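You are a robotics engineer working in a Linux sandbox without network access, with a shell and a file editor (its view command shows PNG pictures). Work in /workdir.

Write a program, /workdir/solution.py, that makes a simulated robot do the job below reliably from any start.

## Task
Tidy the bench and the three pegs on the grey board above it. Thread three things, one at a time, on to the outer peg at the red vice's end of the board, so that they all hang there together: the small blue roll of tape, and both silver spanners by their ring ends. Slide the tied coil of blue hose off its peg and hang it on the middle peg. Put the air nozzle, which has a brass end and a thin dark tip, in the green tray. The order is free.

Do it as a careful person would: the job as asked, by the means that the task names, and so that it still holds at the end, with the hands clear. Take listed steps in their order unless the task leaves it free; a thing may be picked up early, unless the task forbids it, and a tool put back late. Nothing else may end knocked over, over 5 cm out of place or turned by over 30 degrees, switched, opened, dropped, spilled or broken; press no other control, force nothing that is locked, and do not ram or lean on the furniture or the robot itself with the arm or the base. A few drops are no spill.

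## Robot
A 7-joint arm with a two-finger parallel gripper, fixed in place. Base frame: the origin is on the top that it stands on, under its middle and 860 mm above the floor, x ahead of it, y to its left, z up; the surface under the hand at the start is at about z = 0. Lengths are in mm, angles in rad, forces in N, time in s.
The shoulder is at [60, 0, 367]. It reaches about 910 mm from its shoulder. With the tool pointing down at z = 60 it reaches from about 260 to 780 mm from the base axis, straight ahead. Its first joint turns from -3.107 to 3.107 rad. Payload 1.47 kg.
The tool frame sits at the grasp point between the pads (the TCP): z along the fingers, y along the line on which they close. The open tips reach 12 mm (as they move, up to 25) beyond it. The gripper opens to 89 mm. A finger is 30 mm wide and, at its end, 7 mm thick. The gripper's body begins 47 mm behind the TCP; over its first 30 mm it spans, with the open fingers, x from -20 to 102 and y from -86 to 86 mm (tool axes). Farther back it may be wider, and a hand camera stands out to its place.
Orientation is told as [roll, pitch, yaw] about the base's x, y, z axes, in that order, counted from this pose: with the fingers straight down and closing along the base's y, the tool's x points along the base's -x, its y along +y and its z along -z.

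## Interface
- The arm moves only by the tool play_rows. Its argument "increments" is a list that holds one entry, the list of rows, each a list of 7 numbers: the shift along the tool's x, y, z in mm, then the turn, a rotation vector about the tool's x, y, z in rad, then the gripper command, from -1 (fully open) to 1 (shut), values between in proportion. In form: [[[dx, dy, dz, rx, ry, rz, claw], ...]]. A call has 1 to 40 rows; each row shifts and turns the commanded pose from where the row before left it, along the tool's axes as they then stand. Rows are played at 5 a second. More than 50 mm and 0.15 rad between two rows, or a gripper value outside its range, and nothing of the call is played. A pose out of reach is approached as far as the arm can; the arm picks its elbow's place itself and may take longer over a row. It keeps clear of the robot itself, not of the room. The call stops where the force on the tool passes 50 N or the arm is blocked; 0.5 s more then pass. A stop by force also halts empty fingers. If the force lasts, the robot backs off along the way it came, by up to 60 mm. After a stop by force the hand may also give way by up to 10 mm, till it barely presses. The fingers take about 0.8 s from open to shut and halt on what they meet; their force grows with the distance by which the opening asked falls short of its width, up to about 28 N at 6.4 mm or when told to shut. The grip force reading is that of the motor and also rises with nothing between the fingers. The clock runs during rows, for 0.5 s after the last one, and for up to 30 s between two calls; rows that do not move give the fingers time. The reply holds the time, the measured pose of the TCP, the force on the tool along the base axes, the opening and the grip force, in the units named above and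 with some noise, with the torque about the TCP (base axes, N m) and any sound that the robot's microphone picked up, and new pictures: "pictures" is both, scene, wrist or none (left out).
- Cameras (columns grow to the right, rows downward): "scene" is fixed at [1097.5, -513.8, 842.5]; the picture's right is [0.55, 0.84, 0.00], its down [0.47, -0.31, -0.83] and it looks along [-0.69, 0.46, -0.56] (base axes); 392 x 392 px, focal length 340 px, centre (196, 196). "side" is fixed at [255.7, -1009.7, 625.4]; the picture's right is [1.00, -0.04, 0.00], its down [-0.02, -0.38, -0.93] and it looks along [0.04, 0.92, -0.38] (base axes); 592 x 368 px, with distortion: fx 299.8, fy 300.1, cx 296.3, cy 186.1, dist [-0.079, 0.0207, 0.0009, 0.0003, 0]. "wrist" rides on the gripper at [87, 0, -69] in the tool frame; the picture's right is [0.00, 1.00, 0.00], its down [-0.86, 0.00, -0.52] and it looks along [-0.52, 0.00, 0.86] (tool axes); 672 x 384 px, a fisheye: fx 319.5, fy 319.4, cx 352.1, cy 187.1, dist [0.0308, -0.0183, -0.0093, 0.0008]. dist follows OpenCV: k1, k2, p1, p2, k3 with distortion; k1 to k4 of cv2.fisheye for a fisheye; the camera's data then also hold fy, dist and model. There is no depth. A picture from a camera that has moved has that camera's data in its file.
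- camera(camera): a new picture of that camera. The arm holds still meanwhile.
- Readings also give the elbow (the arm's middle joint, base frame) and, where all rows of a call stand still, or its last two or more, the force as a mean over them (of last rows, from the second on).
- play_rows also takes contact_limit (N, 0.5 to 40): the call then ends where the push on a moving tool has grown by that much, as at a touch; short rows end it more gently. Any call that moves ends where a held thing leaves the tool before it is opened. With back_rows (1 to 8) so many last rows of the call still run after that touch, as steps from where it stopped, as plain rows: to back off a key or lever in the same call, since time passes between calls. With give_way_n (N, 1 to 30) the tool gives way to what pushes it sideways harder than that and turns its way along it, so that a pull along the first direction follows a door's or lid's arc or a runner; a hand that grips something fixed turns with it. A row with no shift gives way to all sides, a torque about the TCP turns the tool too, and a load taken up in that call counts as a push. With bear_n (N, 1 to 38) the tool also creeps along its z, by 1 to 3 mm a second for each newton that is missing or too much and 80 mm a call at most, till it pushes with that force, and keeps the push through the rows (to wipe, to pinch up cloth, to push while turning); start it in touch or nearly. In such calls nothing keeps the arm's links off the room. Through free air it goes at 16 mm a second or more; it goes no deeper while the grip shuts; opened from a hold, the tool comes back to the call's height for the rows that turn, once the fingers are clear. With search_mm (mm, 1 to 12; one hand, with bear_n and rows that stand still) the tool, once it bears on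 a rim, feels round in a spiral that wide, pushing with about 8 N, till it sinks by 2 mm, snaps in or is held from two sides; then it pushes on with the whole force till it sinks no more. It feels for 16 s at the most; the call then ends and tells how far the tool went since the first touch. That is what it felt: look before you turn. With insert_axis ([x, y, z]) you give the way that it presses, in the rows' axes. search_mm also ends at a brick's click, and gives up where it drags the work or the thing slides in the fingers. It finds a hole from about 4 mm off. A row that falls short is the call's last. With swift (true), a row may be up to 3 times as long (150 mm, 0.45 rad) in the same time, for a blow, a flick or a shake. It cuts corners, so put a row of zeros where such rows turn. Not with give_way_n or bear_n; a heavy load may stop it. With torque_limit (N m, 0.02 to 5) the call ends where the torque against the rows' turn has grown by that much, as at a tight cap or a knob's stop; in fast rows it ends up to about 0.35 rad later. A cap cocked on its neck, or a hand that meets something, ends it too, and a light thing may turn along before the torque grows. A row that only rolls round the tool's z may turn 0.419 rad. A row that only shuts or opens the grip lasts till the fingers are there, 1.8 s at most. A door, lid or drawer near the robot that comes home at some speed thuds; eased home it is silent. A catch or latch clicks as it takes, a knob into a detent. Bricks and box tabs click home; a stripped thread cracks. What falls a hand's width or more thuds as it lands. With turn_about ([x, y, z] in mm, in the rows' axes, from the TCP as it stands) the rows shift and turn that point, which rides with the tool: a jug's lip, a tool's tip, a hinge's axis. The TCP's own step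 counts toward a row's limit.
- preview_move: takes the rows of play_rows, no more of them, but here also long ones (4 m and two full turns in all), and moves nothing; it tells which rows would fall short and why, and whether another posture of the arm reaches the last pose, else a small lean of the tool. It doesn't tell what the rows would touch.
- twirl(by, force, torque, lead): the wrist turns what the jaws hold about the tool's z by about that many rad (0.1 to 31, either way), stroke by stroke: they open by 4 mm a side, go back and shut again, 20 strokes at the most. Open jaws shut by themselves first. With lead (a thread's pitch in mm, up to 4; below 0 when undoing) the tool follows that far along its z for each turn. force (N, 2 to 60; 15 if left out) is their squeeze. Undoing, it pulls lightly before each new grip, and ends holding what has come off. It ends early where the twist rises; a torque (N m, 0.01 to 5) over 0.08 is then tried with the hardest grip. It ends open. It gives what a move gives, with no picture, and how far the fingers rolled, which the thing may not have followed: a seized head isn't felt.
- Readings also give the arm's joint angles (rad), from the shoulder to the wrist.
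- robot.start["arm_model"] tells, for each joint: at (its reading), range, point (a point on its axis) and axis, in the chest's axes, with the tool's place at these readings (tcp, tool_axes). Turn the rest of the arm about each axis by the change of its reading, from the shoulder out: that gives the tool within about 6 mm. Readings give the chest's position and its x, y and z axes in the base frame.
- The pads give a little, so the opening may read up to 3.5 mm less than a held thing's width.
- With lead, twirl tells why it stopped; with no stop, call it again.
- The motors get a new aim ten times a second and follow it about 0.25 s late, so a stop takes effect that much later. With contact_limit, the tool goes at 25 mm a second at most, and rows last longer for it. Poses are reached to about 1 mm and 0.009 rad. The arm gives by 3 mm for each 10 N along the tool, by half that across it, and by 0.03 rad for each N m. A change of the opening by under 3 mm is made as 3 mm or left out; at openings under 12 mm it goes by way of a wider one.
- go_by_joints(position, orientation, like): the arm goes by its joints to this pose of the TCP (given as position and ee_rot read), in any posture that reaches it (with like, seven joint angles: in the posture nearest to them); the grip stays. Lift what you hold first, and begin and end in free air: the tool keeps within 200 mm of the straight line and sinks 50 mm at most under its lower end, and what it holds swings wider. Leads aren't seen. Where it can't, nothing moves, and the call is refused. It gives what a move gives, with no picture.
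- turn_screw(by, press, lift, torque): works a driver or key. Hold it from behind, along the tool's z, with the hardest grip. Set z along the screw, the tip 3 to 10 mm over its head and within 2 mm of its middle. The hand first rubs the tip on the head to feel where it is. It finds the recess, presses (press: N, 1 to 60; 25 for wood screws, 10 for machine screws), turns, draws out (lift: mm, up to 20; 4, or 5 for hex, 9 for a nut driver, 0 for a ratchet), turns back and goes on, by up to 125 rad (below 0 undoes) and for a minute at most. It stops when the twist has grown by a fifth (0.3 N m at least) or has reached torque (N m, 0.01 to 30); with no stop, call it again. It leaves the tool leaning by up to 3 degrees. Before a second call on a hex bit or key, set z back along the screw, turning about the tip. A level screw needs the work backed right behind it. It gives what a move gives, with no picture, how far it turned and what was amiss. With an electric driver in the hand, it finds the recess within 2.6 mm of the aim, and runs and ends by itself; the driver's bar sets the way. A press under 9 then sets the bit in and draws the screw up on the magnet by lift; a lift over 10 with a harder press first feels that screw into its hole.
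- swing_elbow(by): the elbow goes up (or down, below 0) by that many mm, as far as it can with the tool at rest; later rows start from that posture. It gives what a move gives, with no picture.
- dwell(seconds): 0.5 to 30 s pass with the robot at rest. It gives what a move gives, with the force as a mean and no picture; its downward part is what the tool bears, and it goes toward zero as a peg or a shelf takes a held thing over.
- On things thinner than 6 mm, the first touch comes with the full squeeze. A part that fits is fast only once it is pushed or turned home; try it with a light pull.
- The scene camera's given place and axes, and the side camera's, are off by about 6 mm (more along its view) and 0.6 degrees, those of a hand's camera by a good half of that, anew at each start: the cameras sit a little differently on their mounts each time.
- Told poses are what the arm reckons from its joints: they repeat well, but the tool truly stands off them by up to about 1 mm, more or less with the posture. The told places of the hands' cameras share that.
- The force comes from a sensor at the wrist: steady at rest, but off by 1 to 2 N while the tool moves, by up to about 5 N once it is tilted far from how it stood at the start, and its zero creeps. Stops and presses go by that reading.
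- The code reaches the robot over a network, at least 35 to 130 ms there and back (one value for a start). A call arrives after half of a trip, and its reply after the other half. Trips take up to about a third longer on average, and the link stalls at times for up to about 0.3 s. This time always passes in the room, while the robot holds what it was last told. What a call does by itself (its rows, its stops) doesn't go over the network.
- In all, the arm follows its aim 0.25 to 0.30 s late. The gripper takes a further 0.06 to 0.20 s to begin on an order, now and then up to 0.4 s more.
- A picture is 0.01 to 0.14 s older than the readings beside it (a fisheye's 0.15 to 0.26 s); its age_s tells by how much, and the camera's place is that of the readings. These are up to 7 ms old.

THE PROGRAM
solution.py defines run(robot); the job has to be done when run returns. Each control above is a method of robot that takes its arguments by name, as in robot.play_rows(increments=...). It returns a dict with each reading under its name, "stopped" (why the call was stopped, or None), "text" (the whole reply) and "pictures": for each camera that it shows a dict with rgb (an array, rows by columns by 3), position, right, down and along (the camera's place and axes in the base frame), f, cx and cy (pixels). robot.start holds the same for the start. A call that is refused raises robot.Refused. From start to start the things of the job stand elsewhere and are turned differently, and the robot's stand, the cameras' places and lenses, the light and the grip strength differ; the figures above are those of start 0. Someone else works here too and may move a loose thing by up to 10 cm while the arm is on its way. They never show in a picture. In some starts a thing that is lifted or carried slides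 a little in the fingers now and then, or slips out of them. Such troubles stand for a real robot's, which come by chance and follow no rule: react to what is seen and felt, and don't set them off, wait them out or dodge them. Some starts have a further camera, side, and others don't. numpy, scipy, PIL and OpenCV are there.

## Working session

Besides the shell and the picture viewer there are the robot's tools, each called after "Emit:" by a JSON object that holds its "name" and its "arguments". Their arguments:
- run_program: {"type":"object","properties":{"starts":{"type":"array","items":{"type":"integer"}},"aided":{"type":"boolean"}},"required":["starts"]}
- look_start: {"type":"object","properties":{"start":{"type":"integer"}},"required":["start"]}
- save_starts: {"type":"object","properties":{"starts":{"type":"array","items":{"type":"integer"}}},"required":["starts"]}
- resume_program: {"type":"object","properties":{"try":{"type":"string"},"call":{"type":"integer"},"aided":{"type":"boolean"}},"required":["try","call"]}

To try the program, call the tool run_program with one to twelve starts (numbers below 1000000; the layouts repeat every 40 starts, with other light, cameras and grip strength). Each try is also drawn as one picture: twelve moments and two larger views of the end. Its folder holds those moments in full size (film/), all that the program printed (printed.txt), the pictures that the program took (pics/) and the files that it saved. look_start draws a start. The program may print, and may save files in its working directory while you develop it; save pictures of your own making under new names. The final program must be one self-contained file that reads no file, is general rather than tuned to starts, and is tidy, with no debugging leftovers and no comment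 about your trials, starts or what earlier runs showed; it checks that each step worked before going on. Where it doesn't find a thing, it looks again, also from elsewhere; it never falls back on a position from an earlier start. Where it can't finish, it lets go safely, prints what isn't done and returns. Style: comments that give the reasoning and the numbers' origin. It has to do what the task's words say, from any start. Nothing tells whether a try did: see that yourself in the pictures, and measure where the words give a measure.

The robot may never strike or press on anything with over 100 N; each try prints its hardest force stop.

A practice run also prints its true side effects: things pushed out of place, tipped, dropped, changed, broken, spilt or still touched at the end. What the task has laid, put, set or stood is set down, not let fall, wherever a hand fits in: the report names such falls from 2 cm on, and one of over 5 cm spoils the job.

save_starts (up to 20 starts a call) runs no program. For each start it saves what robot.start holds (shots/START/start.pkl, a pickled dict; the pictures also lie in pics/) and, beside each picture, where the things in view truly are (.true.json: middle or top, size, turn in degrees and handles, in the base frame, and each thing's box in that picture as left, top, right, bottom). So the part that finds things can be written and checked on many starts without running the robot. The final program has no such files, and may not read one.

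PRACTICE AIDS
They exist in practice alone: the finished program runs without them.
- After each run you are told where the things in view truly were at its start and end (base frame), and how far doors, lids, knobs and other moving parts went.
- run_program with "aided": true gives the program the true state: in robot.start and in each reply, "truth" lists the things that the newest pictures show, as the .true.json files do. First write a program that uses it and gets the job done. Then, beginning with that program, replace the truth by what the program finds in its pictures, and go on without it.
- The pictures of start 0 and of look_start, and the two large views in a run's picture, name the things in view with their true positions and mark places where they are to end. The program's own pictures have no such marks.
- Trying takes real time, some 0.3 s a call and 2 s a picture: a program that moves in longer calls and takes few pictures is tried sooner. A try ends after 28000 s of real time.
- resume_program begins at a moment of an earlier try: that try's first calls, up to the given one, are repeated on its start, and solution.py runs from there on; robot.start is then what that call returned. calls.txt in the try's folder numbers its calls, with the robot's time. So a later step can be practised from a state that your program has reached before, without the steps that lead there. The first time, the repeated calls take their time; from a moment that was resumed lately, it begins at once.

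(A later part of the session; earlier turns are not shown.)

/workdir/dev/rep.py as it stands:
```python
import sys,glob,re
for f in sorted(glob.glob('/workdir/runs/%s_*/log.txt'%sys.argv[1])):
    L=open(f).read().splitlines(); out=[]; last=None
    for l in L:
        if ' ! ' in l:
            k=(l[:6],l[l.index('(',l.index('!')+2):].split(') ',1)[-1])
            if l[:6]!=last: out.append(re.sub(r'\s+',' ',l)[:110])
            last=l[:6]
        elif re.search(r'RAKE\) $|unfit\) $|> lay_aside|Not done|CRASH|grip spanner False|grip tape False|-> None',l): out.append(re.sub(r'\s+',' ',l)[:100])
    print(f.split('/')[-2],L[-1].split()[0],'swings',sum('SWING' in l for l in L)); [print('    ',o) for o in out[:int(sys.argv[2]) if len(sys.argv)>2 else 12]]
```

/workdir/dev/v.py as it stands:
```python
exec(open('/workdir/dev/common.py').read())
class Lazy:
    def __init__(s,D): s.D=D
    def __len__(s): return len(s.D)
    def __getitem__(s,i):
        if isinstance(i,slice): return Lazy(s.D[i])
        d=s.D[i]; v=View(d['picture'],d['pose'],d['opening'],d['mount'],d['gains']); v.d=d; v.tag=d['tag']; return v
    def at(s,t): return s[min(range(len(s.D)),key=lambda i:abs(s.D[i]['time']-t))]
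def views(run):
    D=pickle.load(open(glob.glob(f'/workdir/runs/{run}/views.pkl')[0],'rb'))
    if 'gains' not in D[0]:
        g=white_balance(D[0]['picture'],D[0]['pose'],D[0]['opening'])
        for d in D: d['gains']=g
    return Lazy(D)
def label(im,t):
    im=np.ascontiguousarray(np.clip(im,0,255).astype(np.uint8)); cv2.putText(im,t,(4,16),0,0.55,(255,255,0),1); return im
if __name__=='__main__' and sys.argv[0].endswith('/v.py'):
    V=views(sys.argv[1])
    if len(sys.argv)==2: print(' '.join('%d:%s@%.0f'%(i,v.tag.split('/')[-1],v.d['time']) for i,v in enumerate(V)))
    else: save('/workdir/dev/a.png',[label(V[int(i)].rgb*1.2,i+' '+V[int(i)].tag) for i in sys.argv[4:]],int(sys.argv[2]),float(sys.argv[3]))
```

Emit:
{"name": "run_program", "arguments": {"starts": [60,62,65,70,71,72,75,76,77,78,46,59]}}

```text
start 60: the program ran to its end; ended at 728 s after 398 calls; force stops 0; side effects: none; picture: runs/024_start60/film.png
truly, at the start (base frame, mm): insulating tape middle [300.0, -8.0, 10.0], turned -111.0 degrees; right peg top [470.0, 580.0, 463.0], turned 0.0 degrees; spanner middle [185.0, 76.0, 4.0], turned -85.0 degrees; spanner middle [395.0, 181.0, 4.0], turned -99.0 degrees; tied hose coil middle [150.0, 582.0, 405.0], turned 0.0 degrees; middle peg top [310.0, 580.0, 463.0], turned 0.0 degrees; brass air nozzle middle [525.0, 230.0, 7.0], turned 46.0 degrees; green pass tray middle [581.0, -9.0, 15.0], turned 3.0 degrees
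truly, at the end (base frame, mm): insulating tape middle [470.0, 573.0, 446.0], turned -3.0 degrees; right peg top [470.0, 580.0, 463.0], turned 0.0 degrees; spanner middle [471.0, 588.0, 380.0], turned -58.0 degrees; spanner middle [471.0, 603.0, 380.0], turned -53.0 degrees; tied hose coil middle [311.0, 589.0, 405.0], turned 0.0 degrees; middle peg top [310.0, 580.0, 463.0], turned 0.0 degrees; brass air nozzle middle [584.0, -8.0, 11.0], turned 46.0 degrees; green pass tray middle [582.0, -9.0, 15.0], turned 3.0 degrees; gauge plunger middle [340.0, 350.0, 125.0], slid to -0.0 (shut 0.0, open 40.0); throttle knob middle [110.0, 385.0, 41.0], turned to 90.0 degrees (shut -90.0, open 90.0); test cylinder rod middle [94.0, 460.0, 40.0], slid to 0.0 (shut 0.0, open 60.0)
truly, parts that move: gauge plunger slides from 0 (shut) to 40 (open) mm: -0 at the start, -0 to -0 on the way, -0 at the end; hand valve lever turns from -20 (shut) to 20 (open) degrees: -20 at the start, -20 to -20 on the way, -20 at the end; vice jaw slides from 0 (shut) to 80 (open) mm: -0 at the start, -0 to -0 on the way, -0 at the end; red air valve lever turns from 90 (shut) to 0 (open) degrees: 0 at the start, 0 to 0 on the way, 0 at the end; test cylinder rod slides from 0 (shut) to 60 (open) mm: 0 at the start, 0 to 0 on the way, 0 at the end; throttle knob turns from -90 (shut) to 90 (open) degrees: 90 at the start, 90 to 90 on the way, 90 at the end; blue release sleeve slides from 0 (shut) to 5 (open) mm: -0 at the start, -0 to -0 on the way, -0 at the end; vice screw bar turns from 0 (shut) to 200 (open) degrees: -0 at the start, -0 to -0 on the way, -0 at the end
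 201.3   ! take(nozzle ) Failed('the nozzle has slipped out of the fingers')
 728.1  END views 56 cpu 60

start 62: the program ran to its end; ended at 1068 s after 611 calls; force stops 0; side effects: none; picture: runs/024_start62/film.png
truly, at the start (base frame, mm): insulating tape middle [323.0, 6.0, 10.0], turned 166.0 degrees; right peg top [470.0, 580.0, 463.0], turned 0.0 degrees; spanner middle [221.0, 107.0, 4.0], turned 175.0 degrees; spanner middle [386.0, 184.0, 4.0], turned 94.0 degrees; tied hose coil middle [150.0, 582.0, 405.0], turned 0.0 degrees; middle peg top [310.0, 580.0, 463.0], turned 0.0 degrees; brass air nozzle middle [564.0, 490.0, 7.0], turned 164.0 degrees; green pass tray middle [585.0, -24.0, 15.0], turned -145.0 degrees
truly, at the end (base frame, mm): insulating tape middle [261.0, 105.0, 31.0], turned -129.0 degrees; right peg top [470.0, 580.0, 463.0], turned 0.0 degrees; spanner middle [470.0, 588.0, 380.0], turned -71.0 degrees; spanner middle [471.0, 602.0, 380.0], turned -63.0 degrees; tied hose coil middle [311.0, 592.0, 405.0], turned 0.0 degrees; middle peg top [310.0, 580.0, 463.0], turned 0.0 degrees; brass air nozzle middle [588.0, -19.0, 11.0], turned 79.0 degrees; green pass tray middle [585.0, -24.0, 15.0], turned -145.0 degrees; gauge plunger middle [340.0, 350.0, 125.0], slid to -0.0 (shut 0.0, open 40.0); vice jaw middle [760.0, 470.0, 70.0], slid to -0.0 (shut 0.0, open 80.0); vice screw bar middle [835.0, 470.0, 46.0], turned to -0.0 degrees (shut 0.0, open 200.0)
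truly, parts that move: gauge plunger slides from 0 (shut) to 40 (open) mm: -0 at the start, -0 to -0 on the way, -0 at the end; hand valve lever turns from -20 (shut) to 20 (open) degrees: -20 at the start, -20 to -20 on the way, -20 at the end; vice jaw slides from 0 (shut) to 80 (open) mm: -0 at the start, -0 to -0 on the way, -0 at the end; red air valve lever turns from 90 (shut) to 0 (open) degrees: 0 at the start, 0 to 0 on the way, 0 at the end; test cylinder rod slides from 0 (shut) to 60 (open) mm: 0 at the start, 0 to 0 on the way, 0 at the end; throttle knob turns from -90 (shut) to 90 (open) degrees: 90 at the start, 90 to 90 on the way, 90 at the end; blue release sleeve slides from 0 (shut) to 5 (open) mm: -0 at the start, -0 to -0 on the way, -0 at the end; vice screw bar turns from 0 (shut) to 200 (open) degrees: -0 at the start, -0 to -0 on the way, -0 at the end
) Failed('the held thing left the tool; the commanded pose is now the measured one')
 723.6   ! take(tape ) Failed('stopped in row 15: the held thing left the tool; the commanded pose is now the measured one')
 989.4    ! begin() Failed('the arm has no way there')
 991.3    ! begin() Failed('the arm has no way there')
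 993.3    ! begin() Failed('the arm has no way there')
 995.3    ! begin() Failed('the arm has no way there')
 997.3    ! begin() Failed('the arm has no way there')
1057.9    ! begin() Failed('the arm has no way there')
1060.0    ! begin() Failed('the arm has no way there')
1062.0    ! begin() Failed('the arm has no way there')
1064.0    ! begin() Failed('the arm has no way there')
1066.0    ! begin() Failed('the arm has no way there')
1068.2    ! begin() Failed('the arm has no way there')
Not done: the tape on the peg (the arm has no way there)
1068.2  END views 83 cpu 183

start 65: the program ran to its end; ended at 1408 s after 710 calls; force stops 0; side effects: spanner on the floor; picture: runs/024_start65/film.png
truly, at the start (base frame, mm): insulating tape middle [343.0, -84.0, 10.0], turned 162.0 degrees; right peg top [520.0, 580.0, 463.0], turned 0.0 degrees; spanner middle [205.0, 127.0, 4.0], turned -144.0 degrees; spanner middle [393.0, 215.0, 4.0], turned -36.0 degrees; tied hose coil middle [200.0, 582.0, 405.0], turned 0.0 degrees; middle peg top [360.0, 580.0, 463.0], turned 0.0 degrees; brass air nozzle middle [544.0, 512.0, 7.0], turned 48.0 degrees; green pass tray middle [749.0, 28.0, 15.0], turned -65.0 degrees
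truly, at the end (base frame, mm): insulating tape middle [520.0, 584.0, 446.0], turned 180.0 degrees; right peg top [520.0, 580.0, 463.0], turned 0.0 degrees; spanner middle [521.0, 600.0, 380.0], turned -55.0 degrees; spanner middle [359.0, 1549.0, -856.0], turned -38.0 degrees; tied hose coil middle [359.0, 590.0, 405.0], turned 0.0 degrees; middle peg top [360.0, 580.0, 463.0], turned 0.0 degrees; brass air nozzle middle [751.0, 23.0, 11.0], turned -22.0 degrees; green pass tray middle [750.0, 28.0, 15.0], turned -65.0 degrees; pliers middle [-231.0, -58.0, 8.0], turned 0.0 degrees; parts scale tare button middle [-445.0, -96.0, 19.0], slid to -0.0 (shut 0.0, open 2.0)
truly, parts that move: gauge plunger slides from 0 (shut) to 40 (open) mm: -0 at the start, -0 to -0 on the way, -0 at the end; hand valve lever turns from -20 (shut) to 20 (open) degrees: -20 at the start, -20 to -20 on the way, -20 at the end; vice jaw slides from 0 (shut) to 80 (open) mm: -0 at the start, -0 to -0 on the way, -0 at the end; red air valve lever turns from 90 (shut) to 0 (open) degrees: 0 at the start, 0 to 0 on the way, 0 at the end; test cylinder rod slides from 0 (shut) to 60 (open) mm: 0 at the start, 0 to 0 on the way, 0 at the end; throttle knob turns from -90 (shut) to 90 (open) degrees: 90 at the start, 90 to 90 on the way, 90 at the end; blue release sleeve slides from 0 (shut) to 5 (open) mm: -0 at the start, -0 to -0 on the way, -0 at the end; vice screw bar turns from 0 (shut) to 200 (open) degrees: -0 at the start, -0 to -0 on the way, -0 at the end
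 283.0   ! take(spanner ) Failed('the fingers stand 0 mm apart, so they have not got the spanner')
 335.8   ! take(spanner ) Failed('stopped in row 3: the held thing left the tool; the commanded pose is now the measured one')
 507.3   ! thread(39.50) Failed('stopped in row 6: the held thing left the tool; the commanded pose is now the measured one')
 872.2   ! take(spanner ) Missing('no spanner is to be seen on the bench')
 872.2  ! hang(spanner 2) Missing('no spanner is to be seen on the bench')
1408.4   ! take(spanner ) Missing('no spanner is to be seen on the bench')
1408.4  ! hang(spanner 2) Missing('no spanner is to be seen on the bench')
Not done: both spanners on the peg (no spanner is to be seen on the bench)
1408.4  END views 122 cpu 337

start 70: the program ran to its end; ended at 638 s after 355 calls; force stops 0; side effects: none; picture: runs/024_start70/film.png
truly, at the start (base frame, mm): insulating tape middle [388.0, 13.0, 10.0], turned 75.0 degrees; right peg top [470.0, 580.0, 463.0], turned 0.0 degrees; spanner middle [305.0, 108.0, 4.0], turned -167.0 degrees; spanner middle [542.0, 114.0, 4.0], turned -35.0 degrees; tied hose coil middle [150.0, 582.0, 405.0], turned 0.0 degrees; middle peg top [310.0, 580.0, 463.0], turned 0.0 degrees; brass air nozzle middle [340.0, 244.0, 7.0], turned 85.0 degrees; green pass tray middle [527.0, -89.0, 15.0], turned -72.0 degrees
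truly, at the end (base frame, mm): insulating tape middle [470.0, 573.0, 446.0], turned 179.0 degrees; right peg top [470.0, 580.0, 463.0], turned 0.0 degrees; spanner middle [471.0, 601.0, 380.0], turned -52.0 degrees; spanner middle [471.0, 587.0, 380.0], turned -60.0 degrees; tied hose coil middle [311.0, 595.0, 405.0], turned 1.0 degrees; middle peg top [310.0, 580.0, 463.0], turned 0.0 degrees; brass air nozzle middle [530.0, -90.0, 11.0], turned 66.0 degrees; green pass tray middle [527.0, -89.0, 15.0], turned -72.0 degrees; gauge plunger middle [340.0, 350.0, 125.0], slid to -0.0 (shut 0.0, open 40.0); throttle knob middle [110.0, 385.0, 41.0], turned to 90.0 degrees (shut -90.0, open 90.0); test cylinder rod middle [94.0, 460.0, 40.0], slid to 0.0 (shut 0.0, open 60.0)
truly, parts that move: gauge plunger slides from 0 (shut) to 40 (open) mm: -0 at the start, -0 to -0 on the way, -0 at the end; hand valve lever turns from -20 (shut) to 20 (open) degrees: -20 at the start, -20 to -20 on the way, -20 at the end; vice jaw slides from 0 (shut) to 80 (open) mm: -0 at the start, -0 to -0 on the way, -0 at the end; vice screw bar turns from 0 (shut) to 200 (open) degrees: -0 at the start, -0 to -0 on the way, -0 at the end; throttle knob turns from -90 (shut) to 90 (open) degrees: 90 at the start, 90 to 90 on the way, 90 at the end; test cylinder rod slides from 0 (shut) to 60 (open) mm: 0 at the start, 0 to 0 on the way, 0 at the end; red air valve lever turns from 90 (shut) to 0 (open) degrees: 0 at the start, 0 to 0 on the way, 0 at the end
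 500.5   ! take(tape ) Failed('the fingers stand 0 mm apart, so they have not got the tape')
 637.7  END views 50 cpu 50

start 71: the program ran to its end; ended at 642 s after 381 calls; force stops 0; side effects: none; picture: runs/024_start71/film.png
truly, at the start (base frame, mm): insulating tape middle [305.0, -322.0, 10.0], turned -25.0 degrees; right peg top [778.0, 43.0, 463.0], turned -45.0 degrees; spanner middle [215.0, -79.0, 4.0], turned 49.0 degrees; spanner middle [456.0, -213.0, 4.0], turned -9.0 degrees; tied hose coil middle [553.0, 271.0, 405.0], turned -45.0 degrees; middle peg top [665.0, 156.0, 463.0], turned -45.0 degrees; brass air nozzle middle [596.0, -165.0, 7.0], turned -93.0 degrees; green pass tray middle [382.0, -426.0, 15.0], turned 119.0 degrees
truly, at the end (base frame, mm): insulating tape middle [772.0, 36.0, 446.0], turned -45.0 degrees; right peg top [778.0, 43.0, 463.0], turned -45.0 degrees; spanner middle [783.0, 47.0, 380.0], turned -106.0 degrees; spanner middle [794.0, 58.0, 380.0], turned -83.0 degrees; tied hose coil middle [673.0, 164.0, 405.0], turned -45.0 degrees; middle peg top [665.0, 156.0, 463.0], turned -45.0 degrees; brass air nozzle middle [376.0, -433.0, 11.0], turned -103.0 degrees; green pass tray middle [382.0, -426.0, 15.0], turned 119.0 degrees; gauge plunger middle [523.0, -28.0, 125.0], slid to -0.0 (shut 0.0, open 40.0); throttle knob middle [385.0, 159.0, 41.0], turned to 90.0 degrees (shut -90.0, open 90.0)
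truly, parts that move: gauge plunger slides from 0 (shut) to 40 (open) mm: -0 at the start, -0 to -0 on the way, -0 at the end; hand valve lever turns from -20 (shut) to 20 (open) degrees: -20 at the start, -20 to -20 on the way, -20 at the end; throttle knob turns from -90 (shut) to 90 (open) degrees: 90 at the start, 90 to 90 on the way, 90 at the end; vice jaw slides from 0 (shut) to 80 (open) mm: -0 at the start, -0 to -0 on the way, -0 at the end; red air valve lever turns from 90 (shut) to 0 (open) degrees: 0 at the start, 0 to 0 on the way, 0 at the end; test cylinder rod slides from 0 (shut) to 60 (open) mm: 0 at the start, 0 to 0 on the way, 0 at the end; blue release sleeve slides from 0 (shut) to 5 (open) mm: -0 at the start, -0 to -0 on the way, -0 at the end; vice screw bar turns from 0 (shut) to 200 (open) degrees: -0 at the start, -0 to -0 on the way, -0 at the end
 642.3  END views 47 cpu 49

start 72: the program ran to its end; ended at 15850 s after 7838 calls; force stops 0; side effects: none; picture: runs/024_start72/film.png
truly, at the start (base frame, mm): insulating tape middle [337.0, -67.0, 10.0], turned -126.0 degrees; right peg top [470.0, 580.0, 463.0], turned 0.0 degrees; spanner middle [219.0, 145.0, 4.0], turned 27.0 degrees; spanner middle [469.0, 156.0, 4.0], turned 50.0 degrees; tied hose coil middle [150.0, 582.0, 405.0], turned 0.0 degrees; middle peg top [310.0, 580.0, 463.0], turned 0.0 degrees; brass air nozzle middle [564.0, 320.0, 7.0], turned 78.0 degrees; green pass tray middle [508.0, -15.0, 15.0], turned -39.0 degrees
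truly, at the end (base frame, mm): insulating tape middle [470.0, 586.0, 450.0], turned 177.0 degrees; right peg top [470.0, 580.0, 463.0], turned 0.0 degrees; spanner middle [438.0, 625.0, 3.0], turned 70.0 degrees; spanner middle [471.0, 598.0, 380.0], turned -21.0 degrees; tied hose coil middle [309.0, 590.0, 405.0], turned -7.0 degrees; middle peg top [310.0, 580.0, 463.0], turned 0.0 degrees; brass air nozzle middle [506.0, -13.0, 11.0], turned -81.0 degrees; green pass tray middle [508.0, -15.0, 15.0], turned -39.0 degrees; gauge plunger middle [340.0, 350.0, 125.0], slid to -0.0 (shut 0.0, open 40.0); steel setting disc middle [290.0, 250.0, 5.0], turned 0.0 degrees; throttle knob middle [110.0, 385.0, 41.0], turned to 90.0 degrees (shut -90.0, open 90.0); test cylinder rod middle [94.0, 460.0, 40.0], slid to 0.0 (shut 0.0, open 60.0); vice jaw middle [760.0, 470.0, 70.0], slid to -0.0 (shut 0.0, open 80.0)
truly, parts that move: gauge plunger slides from 0 (shut) to 40 (open) mm: -0 at the start, -0 to -0 on the way, -0 at the end; hand valve lever turns from -20 (shut) to 20 (open) degrees: -20 at the start, -20 to -20 on the way, -20 at the end; vice jaw slides from 0 (shut) to 80 (open) mm: -0 at the start, -0 to -0 on the way, -0 at the end; throttle knob turns from -90 (shut) to 90 (open) degrees: 90 at the start, 90 to 90 on the way, 90 at the end; test cylinder rod slides from 0 (shut) to 60 (open) mm: 0 at the start, 0 to 0 on the way, 0 at the end; red air valve lever turns from 90 (shut) to 0 (open) degrees: 0 at the start, 0 to 0 on the way, 0 at the end; vice screw bar turns from 0 (shut) to 200 (open) degrees: -0 at the start, -0 to -0 on the way, -0 at the end; blue release sleeve slides from 0 (shut) to 5 (open) mm: -0 at the start, -0 to -0 on the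 way, -0 at the end
33.5   ! take(spanner ) Failed('the spanner was never where it had been seen')
4853.0   ! take(spanner ) Failed('the spanner was never where it had been seen')
6236.2   ! take(spanner ) Failed('the spanner was never where it had been seen')
6635.6    ! begin() Failed('the arm has no way there')
8272.4   ! take(spanner ) Failed('the spanner was never where it had been seen')
9898.8   ! take(spanner ) Failed('the spanner was never where it had been seen')
11252.1   ! take(spanner ) Failed('the spanner was never where it had been seen')
12618.0   ! take(spanner ) Failed('the spanner was never where it had been seen')
14175.2   ! take(spanner ) Failed('the spanner was never where it had been seen')
15847.6   ! take(spanner ) Failed('the spanner was never where it had been seen')
Not done: both spanners on the peg (the spanner was never where it had been seen)
15850.2  END views 1434 cpu 5815

start 75: the program ran to its end; ended at 1110 s after 647 calls; force stops 0; side effects: tape roll on the floor; picture: runs/024_start75/film.png
truly, at the start (base frame, mm): insulating tape middle [399.0, -90.0, 10.0], turned 10.0 degrees; right peg top [570.0, 580.0, 463.0], turned 0.0 degrees; spanner middle [295.0, 33.0, 4.0], turned 135.0 degrees; spanner middle [539.0, 149.0, 4.0], turned -47.0 degrees; tied hose coil middle [250.0, 582.0, 405.0], turned 0.0 degrees; middle peg top [410.0, 580.0, 463.0], turned 0.0 degrees; brass air nozzle middle [635.0, 388.0, 7.0], turned -173.0 degrees; green pass tray middle [529.0, -94.0, 15.0], turned 14.0 degrees
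truly, at the end (base frame, mm): insulating tape middle [690.0, -202.0, -850.0], turned 99.0 degrees; right peg top [570.0, 580.0, 463.0], turned 0.0 degrees; spanner middle [571.0, 600.0, 380.0], turned -43.0 degrees; spanner middle [570.0, 589.0, 380.0], turned -73.0 degrees; tied hose coil middle [411.0, 593.0, 405.0], turned -1.0 degrees; middle peg top [410.0, 580.0, 463.0], turned 0.0 degrees; brass air nozzle middle [530.0, -95.0, 11.0], turned 149.0 degrees; green pass tray middle [530.0, -94.0, 15.0], turned 14.0 degrees; red air valve lever middle [-50.0, 512.0, 195.0], turned to 0.0 degrees (shut 90.0, open 0.0); clip feeder switch middle [-222.0, 390.0, 86.0], turned to -22.0 degrees (shut -22.0, open 22.0); blue air hose middle [-47.0, 399.0, 52.0]; air hose coupler middle [5.0, 380.0, 61.0], turned 0.0 degrees; blue release sleeve middle [5.0, 380.0, 58.0], slid to -0.0 (shut 0.0, open 5.0); measuring cup middle [-130.0, 310.0, 43.0], turned 0.0 degrees; clip feeder speed dial middle [-195.0, 399.0, 35.0], turned to 0.0 degrees (shut -120.0, open 120.0); hand valve lever middle [113.0, 387.0, 94.0], turned to -20.0 degrees (shut -20.0, open 20.0)
truly, parts that move: gauge plunger slides from 0 (shut) to 40 (open) mm: -0 at the start, -0 to -0 on the way, -0 at the end; hand valve lever turns from -20 (shut) to 20 (open) degrees: -20 at the start, -20 to -20 on the way, -20 at the end; throttle knob turns from -90 (shut) to 90 (open) degrees: 90 at the start, 90 to 90 on the way, 90 at the end; red air valve lever turns from 90 (shut) to 0 (open) degrees: 0 at the start, 0 to 0 on the way, 0 at the end; vice jaw slides from 0 (shut) to 80 (open) mm: -0 at the start, -0 to -0 on the way, -0 at the end; test cylinder rod slides from 0 (shut) to 60 (open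) mm: 0 at the start, 0 to 0 on the way, 0 at the end; vice screw bar turns from 0 (shut) to 200 (open) degrees: -0 at the start, -0 to -0 on the way, -0 at the end; clip feeder speed dial turns from -120 (shut) to 120 (open) degrees: 0 at the start, 0 to 0 on the way, 0 at the end
! find_board() Failed('the coil is not to be seen')
 592.4    ! begin() Failed('the held thing left the tool; the commanded pose is now the measured one')
1019.1    ! begin() Failed('the arm has no way there')
1021.1    ! begin() Failed('the arm has no way there')
1023.1    ! begin() Failed('the arm has no way there')
1025.2    ! begin() Failed('the arm has no way there')
1027.2    ! begin() Failed('the arm has no way there')
1029.2    ! begin() Failed('the arm has no way there')
1099.8    ! begin() Failed('the arm has no way there')
1101.8    ! begin() Failed('the arm has no way there')
1103.9    ! begin() Failed('the arm has no way there')
1105.9    ! begin() Failed('the arm has no way there')
1107.9    ! begin() Failed('the arm has no way there')
1109.9    ! begin() Failed('the arm has no way there')
Not done: the tape on the peg (the arm has no way there)
1109.9  END views 97 cpu 233

start 76: the program ran to its end; ended at 640 s after 378 calls; force stops 0; side effects: none; picture: runs/024_start76/film.png
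truly, at the start (base frame, mm): insulating tape middle [260.0, -113.0, 10.0], turned -82.0 degrees; right peg top [742.0, 78.0, 463.0], turned -45.0 degrees; spanner middle [226.0, -36.0, 4.0], turned 44.0 degrees; spanner middle [472.0, -259.0, 4.0], turned 136.0 degrees; tied hose coil middle [518.0, 306.0, 405.0], turned -45.0 degrees; middle peg top [629.0, 191.0, 463.0], turned -45.0 degrees; brass air nozzle middle [616.0, -140.0, 7.0], turned 161.0 degrees; green pass tray middle [436.0, -551.0, 15.0], turned 180.0 degrees
truly, at the end (base frame, mm): insulating tape middle [736.0, 71.0, 446.0], turned 137.0 degrees; right peg top [742.0, 78.0, 463.0], turned -45.0 degrees; spanner middle [748.0, 81.0, 380.0], turned -80.0 degrees; spanner middle [758.0, 93.0, 380.0], turned -101.0 degrees; tied hose coil middle [636.0, 197.0, 405.0], turned -45.0 degrees; middle peg top [629.0, 191.0, 463.0], turned -45.0 degrees; brass air nozzle middle [440.0, -549.0, 11.0], turned 139.0 degrees; green pass tray middle [436.0, -552.0, 15.0], turned 180.0 degrees; gauge plunger middle [488.0, 7.0, 125.0], slid to -0.0 (shut 0.0, open 40.0); throttle knob middle [350.0, 195.0, 41.0], turned to 90.0 degrees (shut -90.0, open 90.0)
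truly, parts that move: gauge plunger slides from 0 (shut) to 40 (open) mm: -0 at the start, -0 to -0 on the way, -0 at the end; hand valve lever turns from -20 (shut) to 20 (open) degrees: -20 at the start, -20 to -20 on the way, -20 at the end; throttle knob turns from -90 (shut) to 90 (open) degrees: 90 at the start, 90 to 90 on the way, 90 at the end; vice jaw slides from 0 (shut) to 80 (open) mm: -0 at the start, -0 to -0 on the way, -0 at the end; red air valve lever turns from 90 (shut) to 0 (open) degrees: 0 at the start, 0 to 0 on the way, 0 at the end; test cylinder rod slides from 0 (shut) to 60 (open) mm: 0 at the start, 0 to 0 on the way, 0 at the end; blue release sleeve slides from 0 (shut) to 5 (open) mm: -0 at the start, -0 to -0 on the way, -0 at the end; vice screw bar turns from 0 (shut) to 200 (open) degrees: -0 at the start, -0 to -0 on the way, -0 at the end
 479.3   ! take(tape ) Failed('the arm fell short of its aim')
 639.5  END views 48 cpu 50

start 77: the program ran to its end; ended at 609 s after 357 calls; force stops 0; side effects: none; picture: runs/024_start77/film.png
truly, at the start (base frame, mm): insulating tape middle [412.0, -87.0, 10.0], turned -28.0 degrees; right peg top [470.0, 580.0, 463.0], turned 0.0 degrees; spanner middle [320.0, 63.0, 4.0], turned 172.0 degrees; spanner middle [558.0, 140.0, 4.0], turned -97.0 degrees; tied hose coil middle [150.0, 582.0, 405.0], turned 0.0 degrees; middle peg top [310.0, 580.0, 463.0], turned 0.0 degrees; brass air nozzle middle [478.0, 126.0, 7.0], turned -42.0 degrees; green pass tray middle [607.0, -58.0, 15.0], turned 14.0 degrees
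truly, at the end (base frame, mm): insulating tape middle [471.0, 572.0, 446.0], turned 2.0 degrees; right peg top [470.0, 580.0, 463.0], turned 0.0 degrees; spanner middle [471.0, 599.0, 380.0], turned 67.0 degrees; spanner middle [471.0, 587.0, 380.0], turned -59.0 degrees; tied hose coil middle [310.0, 605.0, 405.0], turned -7.0 degrees; middle peg top [310.0, 580.0, 463.0], turned 0.0 degrees; brass air nozzle middle [613.0, -57.0, 11.0], turned -124.0 degrees; green pass tray middle [607.0, -58.0, 15.0], turned 14.0 degrees; gauge plunger middle [340.0, 350.0, 125.0], slid to -0.0 (shut 0.0, open 40.0); throttle knob middle [110.0, 385.0, 41.0], turned to 90.0 degrees (shut -90.0, open 90.0); test cylinder rod middle [94.0, 460.0, 40.0], slid to 0.0 (shut 0.0, open 60.0)
truly, parts that move: red air valve lever turns from 90 (shut) to 0 (open) degrees: 0 at the start, 0 to 0 on the way, 0 at the end; gauge plunger slides from 0 (shut) to 40 (open) mm: -0 at the start, -0 to -0 on the way, -0 at the end; hand valve lever turns from -20 (shut) to 20 (open) degrees: -20 at the start, -20 to -20 on the way, -20 at the end; vice jaw slides from 0 (shut) to 80 (open) mm: -0 at the start, -0 to -0 on the way, -0 at the end; test cylinder rod slides from 0 (shut) to 60 (open) mm: 0 at the start, 0 to 0 on the way, 0 at the end; throttle knob turns from -90 (shut) to 90 (open) degrees: 90 at the start, 90 to 90 on the way, 90 at the end; vice screw bar turns from 0 (shut) to 200 (open) degrees: -0 at the start, -0 to -0 on the way, -0 at the end
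 308.2   ! thread(52.50) Failed('the spanner has slipped out of the fingers')
 608.5  END views 51 cpu 59

start 78: the program ran to its end; ended at 737 s after 399 calls; force stops 0; side effects: none; picture: runs/024_start78/film.png
truly, at the start (base frame, mm): insulating tape middle [310.0, -86.0, 10.0], turned 60.0 degrees; right peg top [520.0, 580.0, 463.0], turned 0.0 degrees; spanner middle [225.0, 136.0, 4.0], turned -14.0 degrees; spanner middle [523.0, 91.0, 4.0], turned 164.0 degrees; tied hose coil middle [200.0, 582.0, 405.0], turned 0.0 degrees; middle peg top [360.0, 580.0, 463.0], turned 0.0 degrees; brass air nozzle middle [485.0, 539.0, 7.0], turned -171.0 degrees; green pass tray middle [426.0, -88.0, 15.0], turned -174.0 degrees
truly, at the end (base frame, mm): insulating tape middle [521.0, 573.0, 446.0], turned -1.0 degrees; right peg top [520.0, 580.0, 463.0], turned 0.0 degrees; spanner middle [521.0, 588.0, 380.0], turned -58.0 degrees; spanner middle [521.0, 602.0, 380.0], turned -55.0 degrees; tied hose coil middle [361.0, 592.0, 405.0], turned 0.0 degrees; middle peg top [360.0, 580.0, 463.0], turned 0.0 degrees; brass air nozzle middle [428.0, -87.0, 11.0], turned 143.0 degrees; green pass tray middle [426.0, -88.0, 15.0], turned -174.0 degrees; gauge plunger middle [390.0, 350.0, 125.0], slid to -0.0 (shut 0.0, open 40.0); throttle knob middle [160.0, 385.0, 41.0], turned to 90.0 degrees (shut -90.0, open 90.0); test cylinder rod middle [144.0, 460.0, 40.0], slid to 0.0 (shut 0.0, open 60.0)
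truly, parts that move: gauge plunger slides from 0 (shut) to 40 (open) mm: -0 at the start, -0 to -0 on the way, -0 at the end; hand valve lever turns from -20 (shut) to 20 (open) degrees: -20 at the start, -20 to -20 on the way, -20 at the end; vice jaw slides from 0 (shut) to 80 (open) mm: -0 at the start, -0 to -0 on the way, -0 at the end; red air valve lever turns from 90 (shut) to 0 (open) degrees: 0 at the start, 0 to 0 on the way, 0 at the end; test cylinder rod slides from 0 (shut) to 60 (open) mm: 0 at the start, 0 to 0 on the way, 0 at the end; throttle knob turns from -90 (shut) to 90 (open) degrees: 90 at the start, 90 to 90 on the way, 90 at the end; vice screw bar turns from 0 (shut) to 200 (open) degrees: -0 at the start, -0 to -0 on the way, -0 at the end; blue release sleeve slides from 0 (shut) to 5 (open) mm: -0 at the start, -0 to -0 on the way, -0 at the end
 348.8   ! take(spanner ) Failed('the fingers stand 0 mm apart, so they have not got the spanner')
 736.8  END views 53 cpu 57

start 46: the program ran to its end; ended at 1037 s after 569 calls; force stops 0; side effects: none; picture: runs/024_start46/film.png
truly, at the start (base frame, mm): insulating tape middle [358.0, -75.0, 10.0], turned 67.0 degrees; right peg top [470.0, 580.0, 463.0], turned 0.0 degrees; spanner middle [284.0, 76.0, 4.0], turned 156.0 degrees; spanner middle [506.0, 209.0, 4.0], turned -117.0 degrees; tied hose coil middle [150.0, 582.0, 405.0], turned 0.0 degrees; middle peg top [310.0, 580.0, 463.0], turned 0.0 degrees; brass air nozzle middle [337.0, 198.0, 7.0], turned 122.0 degrees; green pass tray middle [569.0, 24.0, 15.0], turned -99.0 degrees
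truly, at the end (base frame, mm): insulating tape middle [349.0, -72.0, 31.0], turned 77.0 degrees; right peg top [470.0, 580.0, 463.0], turned 0.0 degrees; spanner middle [471.0, 587.0, 380.0], turned -53.0 degrees; spanner middle [471.0, 601.0, 380.0], turned -51.0 degrees; tied hose coil middle [309.0, 597.0, 405.0], turned 0.0 degrees; middle peg top [310.0, 580.0, 463.0], turned 0.0 degrees; brass air nozzle middle [573.0, 25.0, 11.0], turned 123.0 degrees; green pass tray middle [569.0, 24.0, 15.0], turned -99.0 degrees; gauge plunger middle [340.0, 350.0, 125.0], slid to -0.0 (shut 0.0, open 40.0)
truly, parts that move: gauge plunger slides from 0 (shut) to 40 (open) mm: -0 at the start, -0 to -0 on the way, -0 at the end; hand valve lever turns from -20 (shut) to 20 (open) degrees: -20 at the start, -20 to -20 on the way, -20 at the end; vice jaw slides from 0 (shut) to 80 (open) mm: -0 at the start, -0 to -0 on the way, -0 at the end; red air valve lever turns from 90 (shut) to 0 (open) degrees: 0 at the start, 0 to 0 on the way, 0 at the end; test cylinder rod slides from 0 (shut) to 60 (open) mm: 0 at the start, 0 to 0 on the way, 0 at the end; throttle knob turns from -90 (shut) to 90 (open) degrees: 90 at the start, 90 to 90 on the way, 90 at the end; blue release sleeve slides from 0 (shut) to 5 (open) mm: -0 at the start, -0 to -0 on the way, -0 at the end; vice screw bar turns from 0 (shut) to 200 (open) degrees: -0 at the start, -0 to -0 on the way, -0 at the end
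pose is now the measured one')
 667.3   ! take(tape ) Failed('stopped in row 9: the held thing left the tool; the commanded pose is now the measured one')
 974.9    ! begin() Failed('the arm has no way there')
 976.9    ! begin() Failed('the arm has no way there')
 979.0    ! begin() Failed('the arm has no way there')
 980.9    ! begin() Failed('the arm has no way there')
 982.9    ! begin() Failed('the arm has no way there')
 984.8    ! begin() Failed('the arm has no way there')
1027.4    ! begin() Failed('the arm has no way there')
1029.4    ! begin() Failed('the arm has no way there')
1031.4    ! begin() Failed('the arm has no way there')
1033.3    ! begin() Failed('the arm has no way there')
1035.3    ! begin() Failed('the arm has no way there')
1037.2    ! begin() Failed('the arm has no way there')
Not done: the tape on the peg (the arm has no way there)
1037.2  END views 80 cpu 174

start 59: the program ran to its end; ended at 633 s after 364 calls; force stops 0; side effects: none; picture: runs/024_start59/film.png
truly, at the start (base frame, mm): insulating tape middle [318.0, -50.0, 10.0], turned 15.0 degrees; right peg top [520.0, 580.0, 463.0], turned 0.0 degrees; spanner middle [238.0, 89.0, 4.0], turned 88.0 degrees; spanner middle [490.0, 215.0, 4.0], turned 168.0 degrees; tied hose coil middle [200.0, 582.0, 405.0], turned 0.0 degrees; middle peg top [360.0, 580.0, 463.0], turned 0.0 degrees; brass air nozzle middle [624.0, 81.0, 7.0], turned -143.0 degrees; green pass tray middle [704.0, -45.0, 15.0], turned 94.0 degrees
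truly, at the end (base frame, mm): insulating tape middle [519.0, 572.0, 446.0], turned 1.0 degrees; right peg top [520.0, 580.0, 463.0], turned 0.0 degrees; spanner middle [521.0, 602.0, 380.0], turned -45.0 degrees; spanner middle [521.0, 588.0, 380.0], turned -54.0 degrees; tied hose coil middle [359.0, 595.0, 405.0], turned -3.0 degrees; middle peg top [360.0, 580.0, 463.0], turned 0.0 degrees; brass air nozzle middle [700.0, -52.0, 11.0], turned -128.0 degrees; green pass tray middle [704.0, -45.0, 15.0], turned 94.0 degrees; gauge plunger middle [390.0, 350.0, 125.0], slid to -0.0 (shut 0.0, open 40.0); throttle knob middle [160.0, 385.0, 41.0], turned to 90.0 degrees (shut -90.0, open 90.0)
truly, parts that move: gauge plunger slides from 0 (shut) to 40 (open) mm: -0 at the start, -0 to -0 on the way, -0 at the end; hand valve lever turns from -20 (shut) to 20 (open) degrees: -20 at the start, -20 to -20 on the way, -20 at the end; vice jaw slides from 0 (shut) to 80 (open) mm: -0 at the start, -0 to -0 on the way, -0 at the end; red air valve lever turns from 90 (shut) to 0 (open) degrees: 0 at the start, 0 to 0 on the way, 0 at the end; test cylinder rod slides from 0 (shut) to 60 (open) mm: 0 at the start, 0 to 0 on the way, 0 at the end; throttle knob turns from -90 (shut) to 90 (open) degrees: 90 at the start, 90 to 90 on the way, 90 at the end; blue release sleeve slides from 0 (shut) to 5 (open) mm: -0 at the start, -0 to -0 on the way, -0 at the end; vice screw bar turns from 0 (shut) to 200 (open) degrees: -0 at the start, -0 to -0 on the way, -0 at the end
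 632.6  END views 49 cpu 47
```

```bash
cd /workdir && python3 dev/rep.py 024 9 | cut -c1-130
```

```text
024_start46 1037.2 swings 3
      289.7 ! take(spanner ) Failed('stopped in row 8: the held thing left the tool; the commanded pose is now the 
      349.1 ! take(spanner ) Failed('the fingers stand 0 mm apart, so they have not got the spanner')
      403.5 ! take(spanner ) Failed('stopped in row 8: the held thing left the tool; the commanded pose is now the 
      667.3 ! take(tape ) Failed('stopped in row 9: the held thing left the tool; the commanded pose is now the mea
      974.9 ! begin() Failed('the arm has no way there')
      976.9 ! begin() Failed('the arm has no way there')
      979.0 ! begin() Failed('the arm has no way there')
      980.9 ! begin() Failed('the arm has no way there')
      982.9 ! begin() Failed('the arm has no way there')
024_start59 632.6 swings 2
024_start60 728.1 swings 5
      201.3 ! take(nozzle ) Failed('the nozzle has slipped out of the fingers')
      407.2 begin() = Way(5.4 cr0.0 end=[251.7 119.1 25.4] z=[-71. -41. -57.] x-150 n=4 RAKE) 
024_start62 1068.2 swings 4
      191.5 ! take(nozzle ) Failed('stopped in row 3: the held thing left the tool; the commanded pose is now the m
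      544.7 ! begin() Failed('the held thing left the tool; the commanded pose is now the measured one')
      602.7 ! take(tape ) Failed('stopped in row 14: the held thing left the tool; the commanded pose is now the me
      660.2 ! begin() Failed('the held thing left the tool; the commanded pose is now the measured one')
      691.7 begin() = Way(1.8 cr0.0 end=[459. 407.6 26.9] z=[-47. 17. -87.] x160 n=3 unfit) 
      723.6 ! take(tape ) Failed('stopped in row 15: the held thing left the tool; the commanded pose is now the me
      989.4 ! begin() Failed('the arm has no way there')
      991.3 ! begin() Failed('the arm has no way there')
      993.3 ! begin() Failed('the arm has no way there')
024_start65 1408.4 swings 3
      283.0 ! take(spanner ) Failed('the fingers stand 0 mm apart, so they have not got the spanner')
      335.8 ! take(spanner ) Failed('stopped in row 3: the held thing left the tool; the commanded pose is now the 
      507.3 ! thread(39.50) Failed('stopped in row 6: the held thing left the tool; the commanded pose is now the m
      872.2 ! take(spanner ) Missing('no spanner is to be seen on the bench')
     1408.4 ! take(spanner ) Missing('no spanner is to be seen on the bench')
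     Not done: both spanners on the peg (no spanner is to be seen on the bench)
024_start70 637.7 swings 4
      500.5 ! take(tape ) Failed('the fingers stand 0 mm apart, so they have not got the tape')
024_start71 642.3 swings 1
024_start72 15850.2 swings 29
      146.5 ! move_coil() Failed('the coil did not come to rest on the middle peg')
      318.7 ! begin() Failed('the held thing left the tool; the commanded pose is now the measured one')
      361.1 ! take(nozzle ) Failed('stopped in row 4: the held thing left the tool; the commanded pose is now the m
      613.0 ! take(spanner ) Failed('stopped in row 4: the held thing left the tool; the commanded pose is now the 
      678.4 ! take(spanner ) Failed('stopped in row 7: the held thing left the tool; the commanded pose is now the 
      777.7 ! begin() Failed('the held thing left the tool; the commanded pose is now the measured one')
     1180.1 begin() = Way(8.4 cr0.0 end=[457.4 490. 29.1] z=[-37. 34. -87.] x-43 n=4 RAKE) 
     1180.9 spot spanner [427.5 602.6 0. ]/-108 -> None 
     1359.3 begin() = Way(8.4 cr0.0 end=[456.9 498.3 29.1] z=[-36. 35. -87.] x-44 n=4 RAKE) 
024_start75 1109.9 swings 4
      42.3 ! find_board() Failed('the coil is not to be seen')
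      592.4 ! begin() Failed('the held thing left the tool; the commanded pose is now the measured one')
     1019.1 ! begin() Failed('the arm has no way there')
     1021.1 ! begin() Failed('the arm has no way there')
     1023.1 ! begin() Failed('the arm has no way there')
     1025.2 ! begin() Failed('the arm has no way there')
     1027.2 ! begin() Failed('the arm has no way there')
     1029.2 ! begin() Failed('the arm has no way there')
     1099.8 ! begin() Failed('the arm has no way there')
024_start76 639.5 swings 1
      479.3 ! take(tape ) Failed('the arm fell short of its aim')
024_start77 608.5 swings 3
      308.2 ! thread(52.50) Failed('the spanner has slipped out of the fingers')
024_start78 736.8 swings 1
      186.1 begin() = Way(6.8 cr1.0 end=[531.9 474.3 25.4] z=[-46. 68. -57.] x124 n=4 RAKE) 
      348.8 ! take(spanner ) Failed('the fingers stand 0 mm apart, so they have not got the spanner')
```

```bash
cd /workdir && for s in 62 46 75; do echo == $s; cut -c1-250 runs/024_start$s/log.txt | sed -n '/hang(tape 1)/,$p' | grep -v 'no way there\|begin\|> take\|> hang\|settle\|aske' | sed "s/{'spanner': \[\], //; s/'nozzle.*//" | head -22; done; echo; sed -n 1,6p runs/024_start75/log.txt | cut -c1-200; python3 dev/v.py 024_start75 | cut -c1-500
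```

```text
== 62
 511.1    spot tape [323.1   9.8   0. ]/0 -> [323.2   6.2   0. ]/0 0.89
 522.0    spot tape [323.2   6.2   0. ]/0 -> [324.    5.9   0. ]/0 0.92
 536.5    grip tape True w 61.9 moved [0.1 0.2 0. ] [0. 0. 0.]
 539.9   > thread(21.50)
 544.7     SWING from [1.67, 0.49, -1.7, 2.06, -2.09, -1.09, 1.77] to [0.28, 0.5, 0.19, 1.6, -1.41, -1.14, 1.0] got [1.52, 0.49, -1.5, 2.01, -2.02, -1.09, 1.69] [446.4 251.  333.8]
 544.7   ! thread(21.50) Failed('the held thing left the tool; the commanded pose is now the measured one')
 544.7  ! hang(tape 1) Failed('the held thing left the tool; the commanded pose is now the measured one')
 544.7  > recover()
 550.9   round [446.4 251.  333.8] 'tape': ['0.90 [505.7 349.    0. ]/0'], 
 566.3     SWING from [0.91, 0.22, -0.21, 1.46, -1.59, 0.18, 0.24] to [0.45, -0.05, 0.36, 1.56, -1.13, 0.46, 0.11] got [0.71, -0.04, 0.11, 1.56, -1.15, 0.46, 0.13] [516.3 440.3 754.5]
 573.8    spot tape [505.7 349.    0. ]/0 -> [507.4 348.4   0. ]/0 0.89
 584.7    spot tape [507.4 348.4   0. ]/0 -> [506.9 348.6   0. ]/0 0.93
 599.3    grip tape True w 60.8 moved [-0.4  0.6 -0.1] [-0. -0.  0.]
 602.7    stop: stopped in row 14: the held thing left the tool; the commanded pose is F [-0.7  0.2 -0.1] at [522.  344.1 300. ]
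 602.7   ! take(tape ) Failed('stopped in row 14: the held thing left the tool; the commanded pose is now the measured one')
 602.7  ! hang(tape 1) Failed('stopped in row 14: the held thing left the tool; the commanded pose is now the measured one')
 602.7  > recover()
 614.3   round [521.9 344.  300.2] 'tape': ['0.90 [544.  408.7   0. ]/0'], 
 627.4    spot tape [544.  408.7   0. ]/0 -> [545.4 408.3   0. ]/0 0.89
 638.3    spot tape [545.4 408.3   0. ]/0 -> [545.  408.6   0. ]/0 0.93
 653.4    grip tape True w 61.9 moved [-0.7  1.  -0. ] [0. 0. 0.]
 656.8   > thread(21.50)
== 46
 639.1    spot tape [361.  -75.2   0. ]/0 -> [360.6 -77.2   0. ]/0 0.88
 650.2    spot tape [360.6 -77.2   0. ]/0 -> [359.4 -76.8   0. ]/0 0.93
 664.9    grip tape True w 60.4 moved [0.2 0.8 0. ] [0. 0. 0.]
 667.3    stop: stopped in row 9: the held thing left the tool; the commanded pose is  F [-0.5 -0.1 -0.5] at [360.1 -75.9 213.6]
 667.3   ! take(tape ) Failed('stopped in row 9: the held thing left the tool; the commanded pose is now the measured one')
 667.3  ! hang(tape 1) Failed('stopped in row 9: the held thing left the tool; the commanded pose is now the measured one')
 667.3  > recover()
 717.8   round [359.9 -76.  213.4] 'tape': [], 
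 764.8    round [359.9 -76.  213.4] 'tape': [], 
 764.8    > survey( 0)
 860.2     SWING from [-0.6, 0.37, -1.21, 1.93, 1.35, 1.73, -0.29] to [-2.91, 1.69, -2.2, 1.97, 1.86, 1.85, -0.76] got [-2.72, 1.35, -1.98, 1.96, 1.58, 1.5, -0.8] [-346.9  411.8  386.5]
 929.3    seen 'tape': [], 
 965.4    SWING from [-1.38, 0.27, 2.6, 2.81, -1.16, -0.41, 0.58] to [-0.9, 0.93, 2.36, 3.01, -2.2, 0.23, 1.61] got [-1.0, 0.77, 2.37, 2.97, -1.77, 0.08, 1.16] [-28.8 342.8 298.8]
 971.3    round [-135.7  635.9    0. ] 'tape': ['0.43 [-135.7  635.9    0. ]/0'], 
 984.8  > move_coil()
 998.2   look_at_coil() = 1 
 998.2  > tidy_nozzle()
1008.8    round [572.5  23.2   0. ] 'tape': ['0.43 [-135.7  635.9    0. ]/0'], 
1008.8   nozzle_in_tray() = True cpu4
1026.6   spanners_hanging() = 2 
1026.6   tape_hanging() = 0 
1037.2  END views 80 cpu 174
== 75
 552.0    spot tape [399.9 -89.1   0. ]/0 -> [399.4 -87.8   0. ]/0 0.87
 563.7    spot tape [399.4 -87.8   0. ]/0 -> [398.1 -88.4   0. ]/0 0.90
 579.1    grip tape True w 61.1 moved [ 0.4 -0.6  0. ] [0. 0. 0.]
 582.6   > thread(21.50)
 592.4     SWING from [1.02, 0.42, -1.66, 2.11, -2.52, -1.08, 1.86] to [0.58, 0.33, -0.16, 1.63, 1.79, 1.19, -1.99] got [0.83, 0.38, -1.03, 1.92, -0.73, -0.15, 0.24] [753.   -7.6 452.1]
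 592.4   ! thread(21.50) Failed('the held thing left the tool; the commanded pose is now the measured one')
 592.4  ! hang(tape 1) Failed('the held thing left the tool; the commanded pose is now the measured one')
 592.4  > recover()
 616.8   round [752.7  -7.8 452.3] 'tape': [], 
 643.1    round [752.7  -7.8 452.3] 'tape': [], 
 643.1    > survey( 0)
 803.5    seen 'tape': [], 
 803.5    > survey( 0.38)
 976.5    seen 'tape': [], 
 993.2    SWING from [0.62, 0.22, -1.19, 2.2, -2.0, -1.0, 1.56] to [1.93, -0.02, -0.56, 2.55, -1.78, -0.83, 0.81] got [1.61, -0.02, -0.24, 2.55, -1.78, -0.84, 0.82] [-98.6 368.3 309.1]
1013.9    SWING from [1.3, -0.61, -0.39, 2.92, -1.7, -0.42, 1.25] to [1.74, -0.85, -0.09, 2.92, -2.99, -0.05, 2.9] got [1.76, -0.86, -0.25, 2.94, -2.75, -0.04, 2.52] [  9.1 319.4 309.5]
1014.6    round [-41.2 632.3   0. ] {'spanner': ['0.57 [-154.7  402.7    0. ]/2'], 'tape': ['0.45 [-41.2 632.3   0. ]/0'], 
1029.2  > move_coil()
1051.3   look_at_coil() = 1 
1051.3  > tidy_nozzle()
1059.9    round [529.  -91.5   0. ] {'spanner': ['0.57 [-154.7  402.7    0. ]/2'], 'tape': ['0.45 [-41.2 632.3   0. ]/0'], 
1059.9   nozzle_in_tray() = True cpu4

   0.0  > find_board()
  42.3  ! find_board() Failed('the coil is not to be seen')
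  42.3  > find_board()
  79.0   SWING from [-1.69, -1.14, 0.23, 2.86, -0.61, -0.91, 1.07] to [-1.45, -1.1, 0.22, 2.49, -1.77, -1.38, 1.82] got [-1.58, -1.12, 0.23, 2.68, -1.18, -1.15, 1.44] [ 375.2 -104.7  665. ]
 126.6   pegs [[406.6, 551.1, 461.2], [568.9, 554.5, 459.8]] 91.2 mount [-0. -0.  0.] [0.0, 0.0, -0.0] [[0.3, 0.3], [0.5, 0.5]]
 126.6   > measure_peg(2 [ ])
0:find_board@1 1:find_board@19 2:find_board@27 3:find_board@30 4:find_board@38 5:find_board@42 6:find_board@43 7:find_board@48 8:find_board@56 9:find_board@64 10:find_board@93 11:find_board@114 12:find_board@120 13:find_board@127 14:measure_peg@133 15:measure_peg@138 16:measure_peg@152 17:measure_peg@160 18:measure_peg@167 19:measure_peg@173 20:measure_peg@176 21:look_at_coil@190 22:look_at_coil@194 23:move_coil@218 24:look_at_coil@232 25:look_at_coil@235 26:survey@245 27:survey@253 28:survey@25
```

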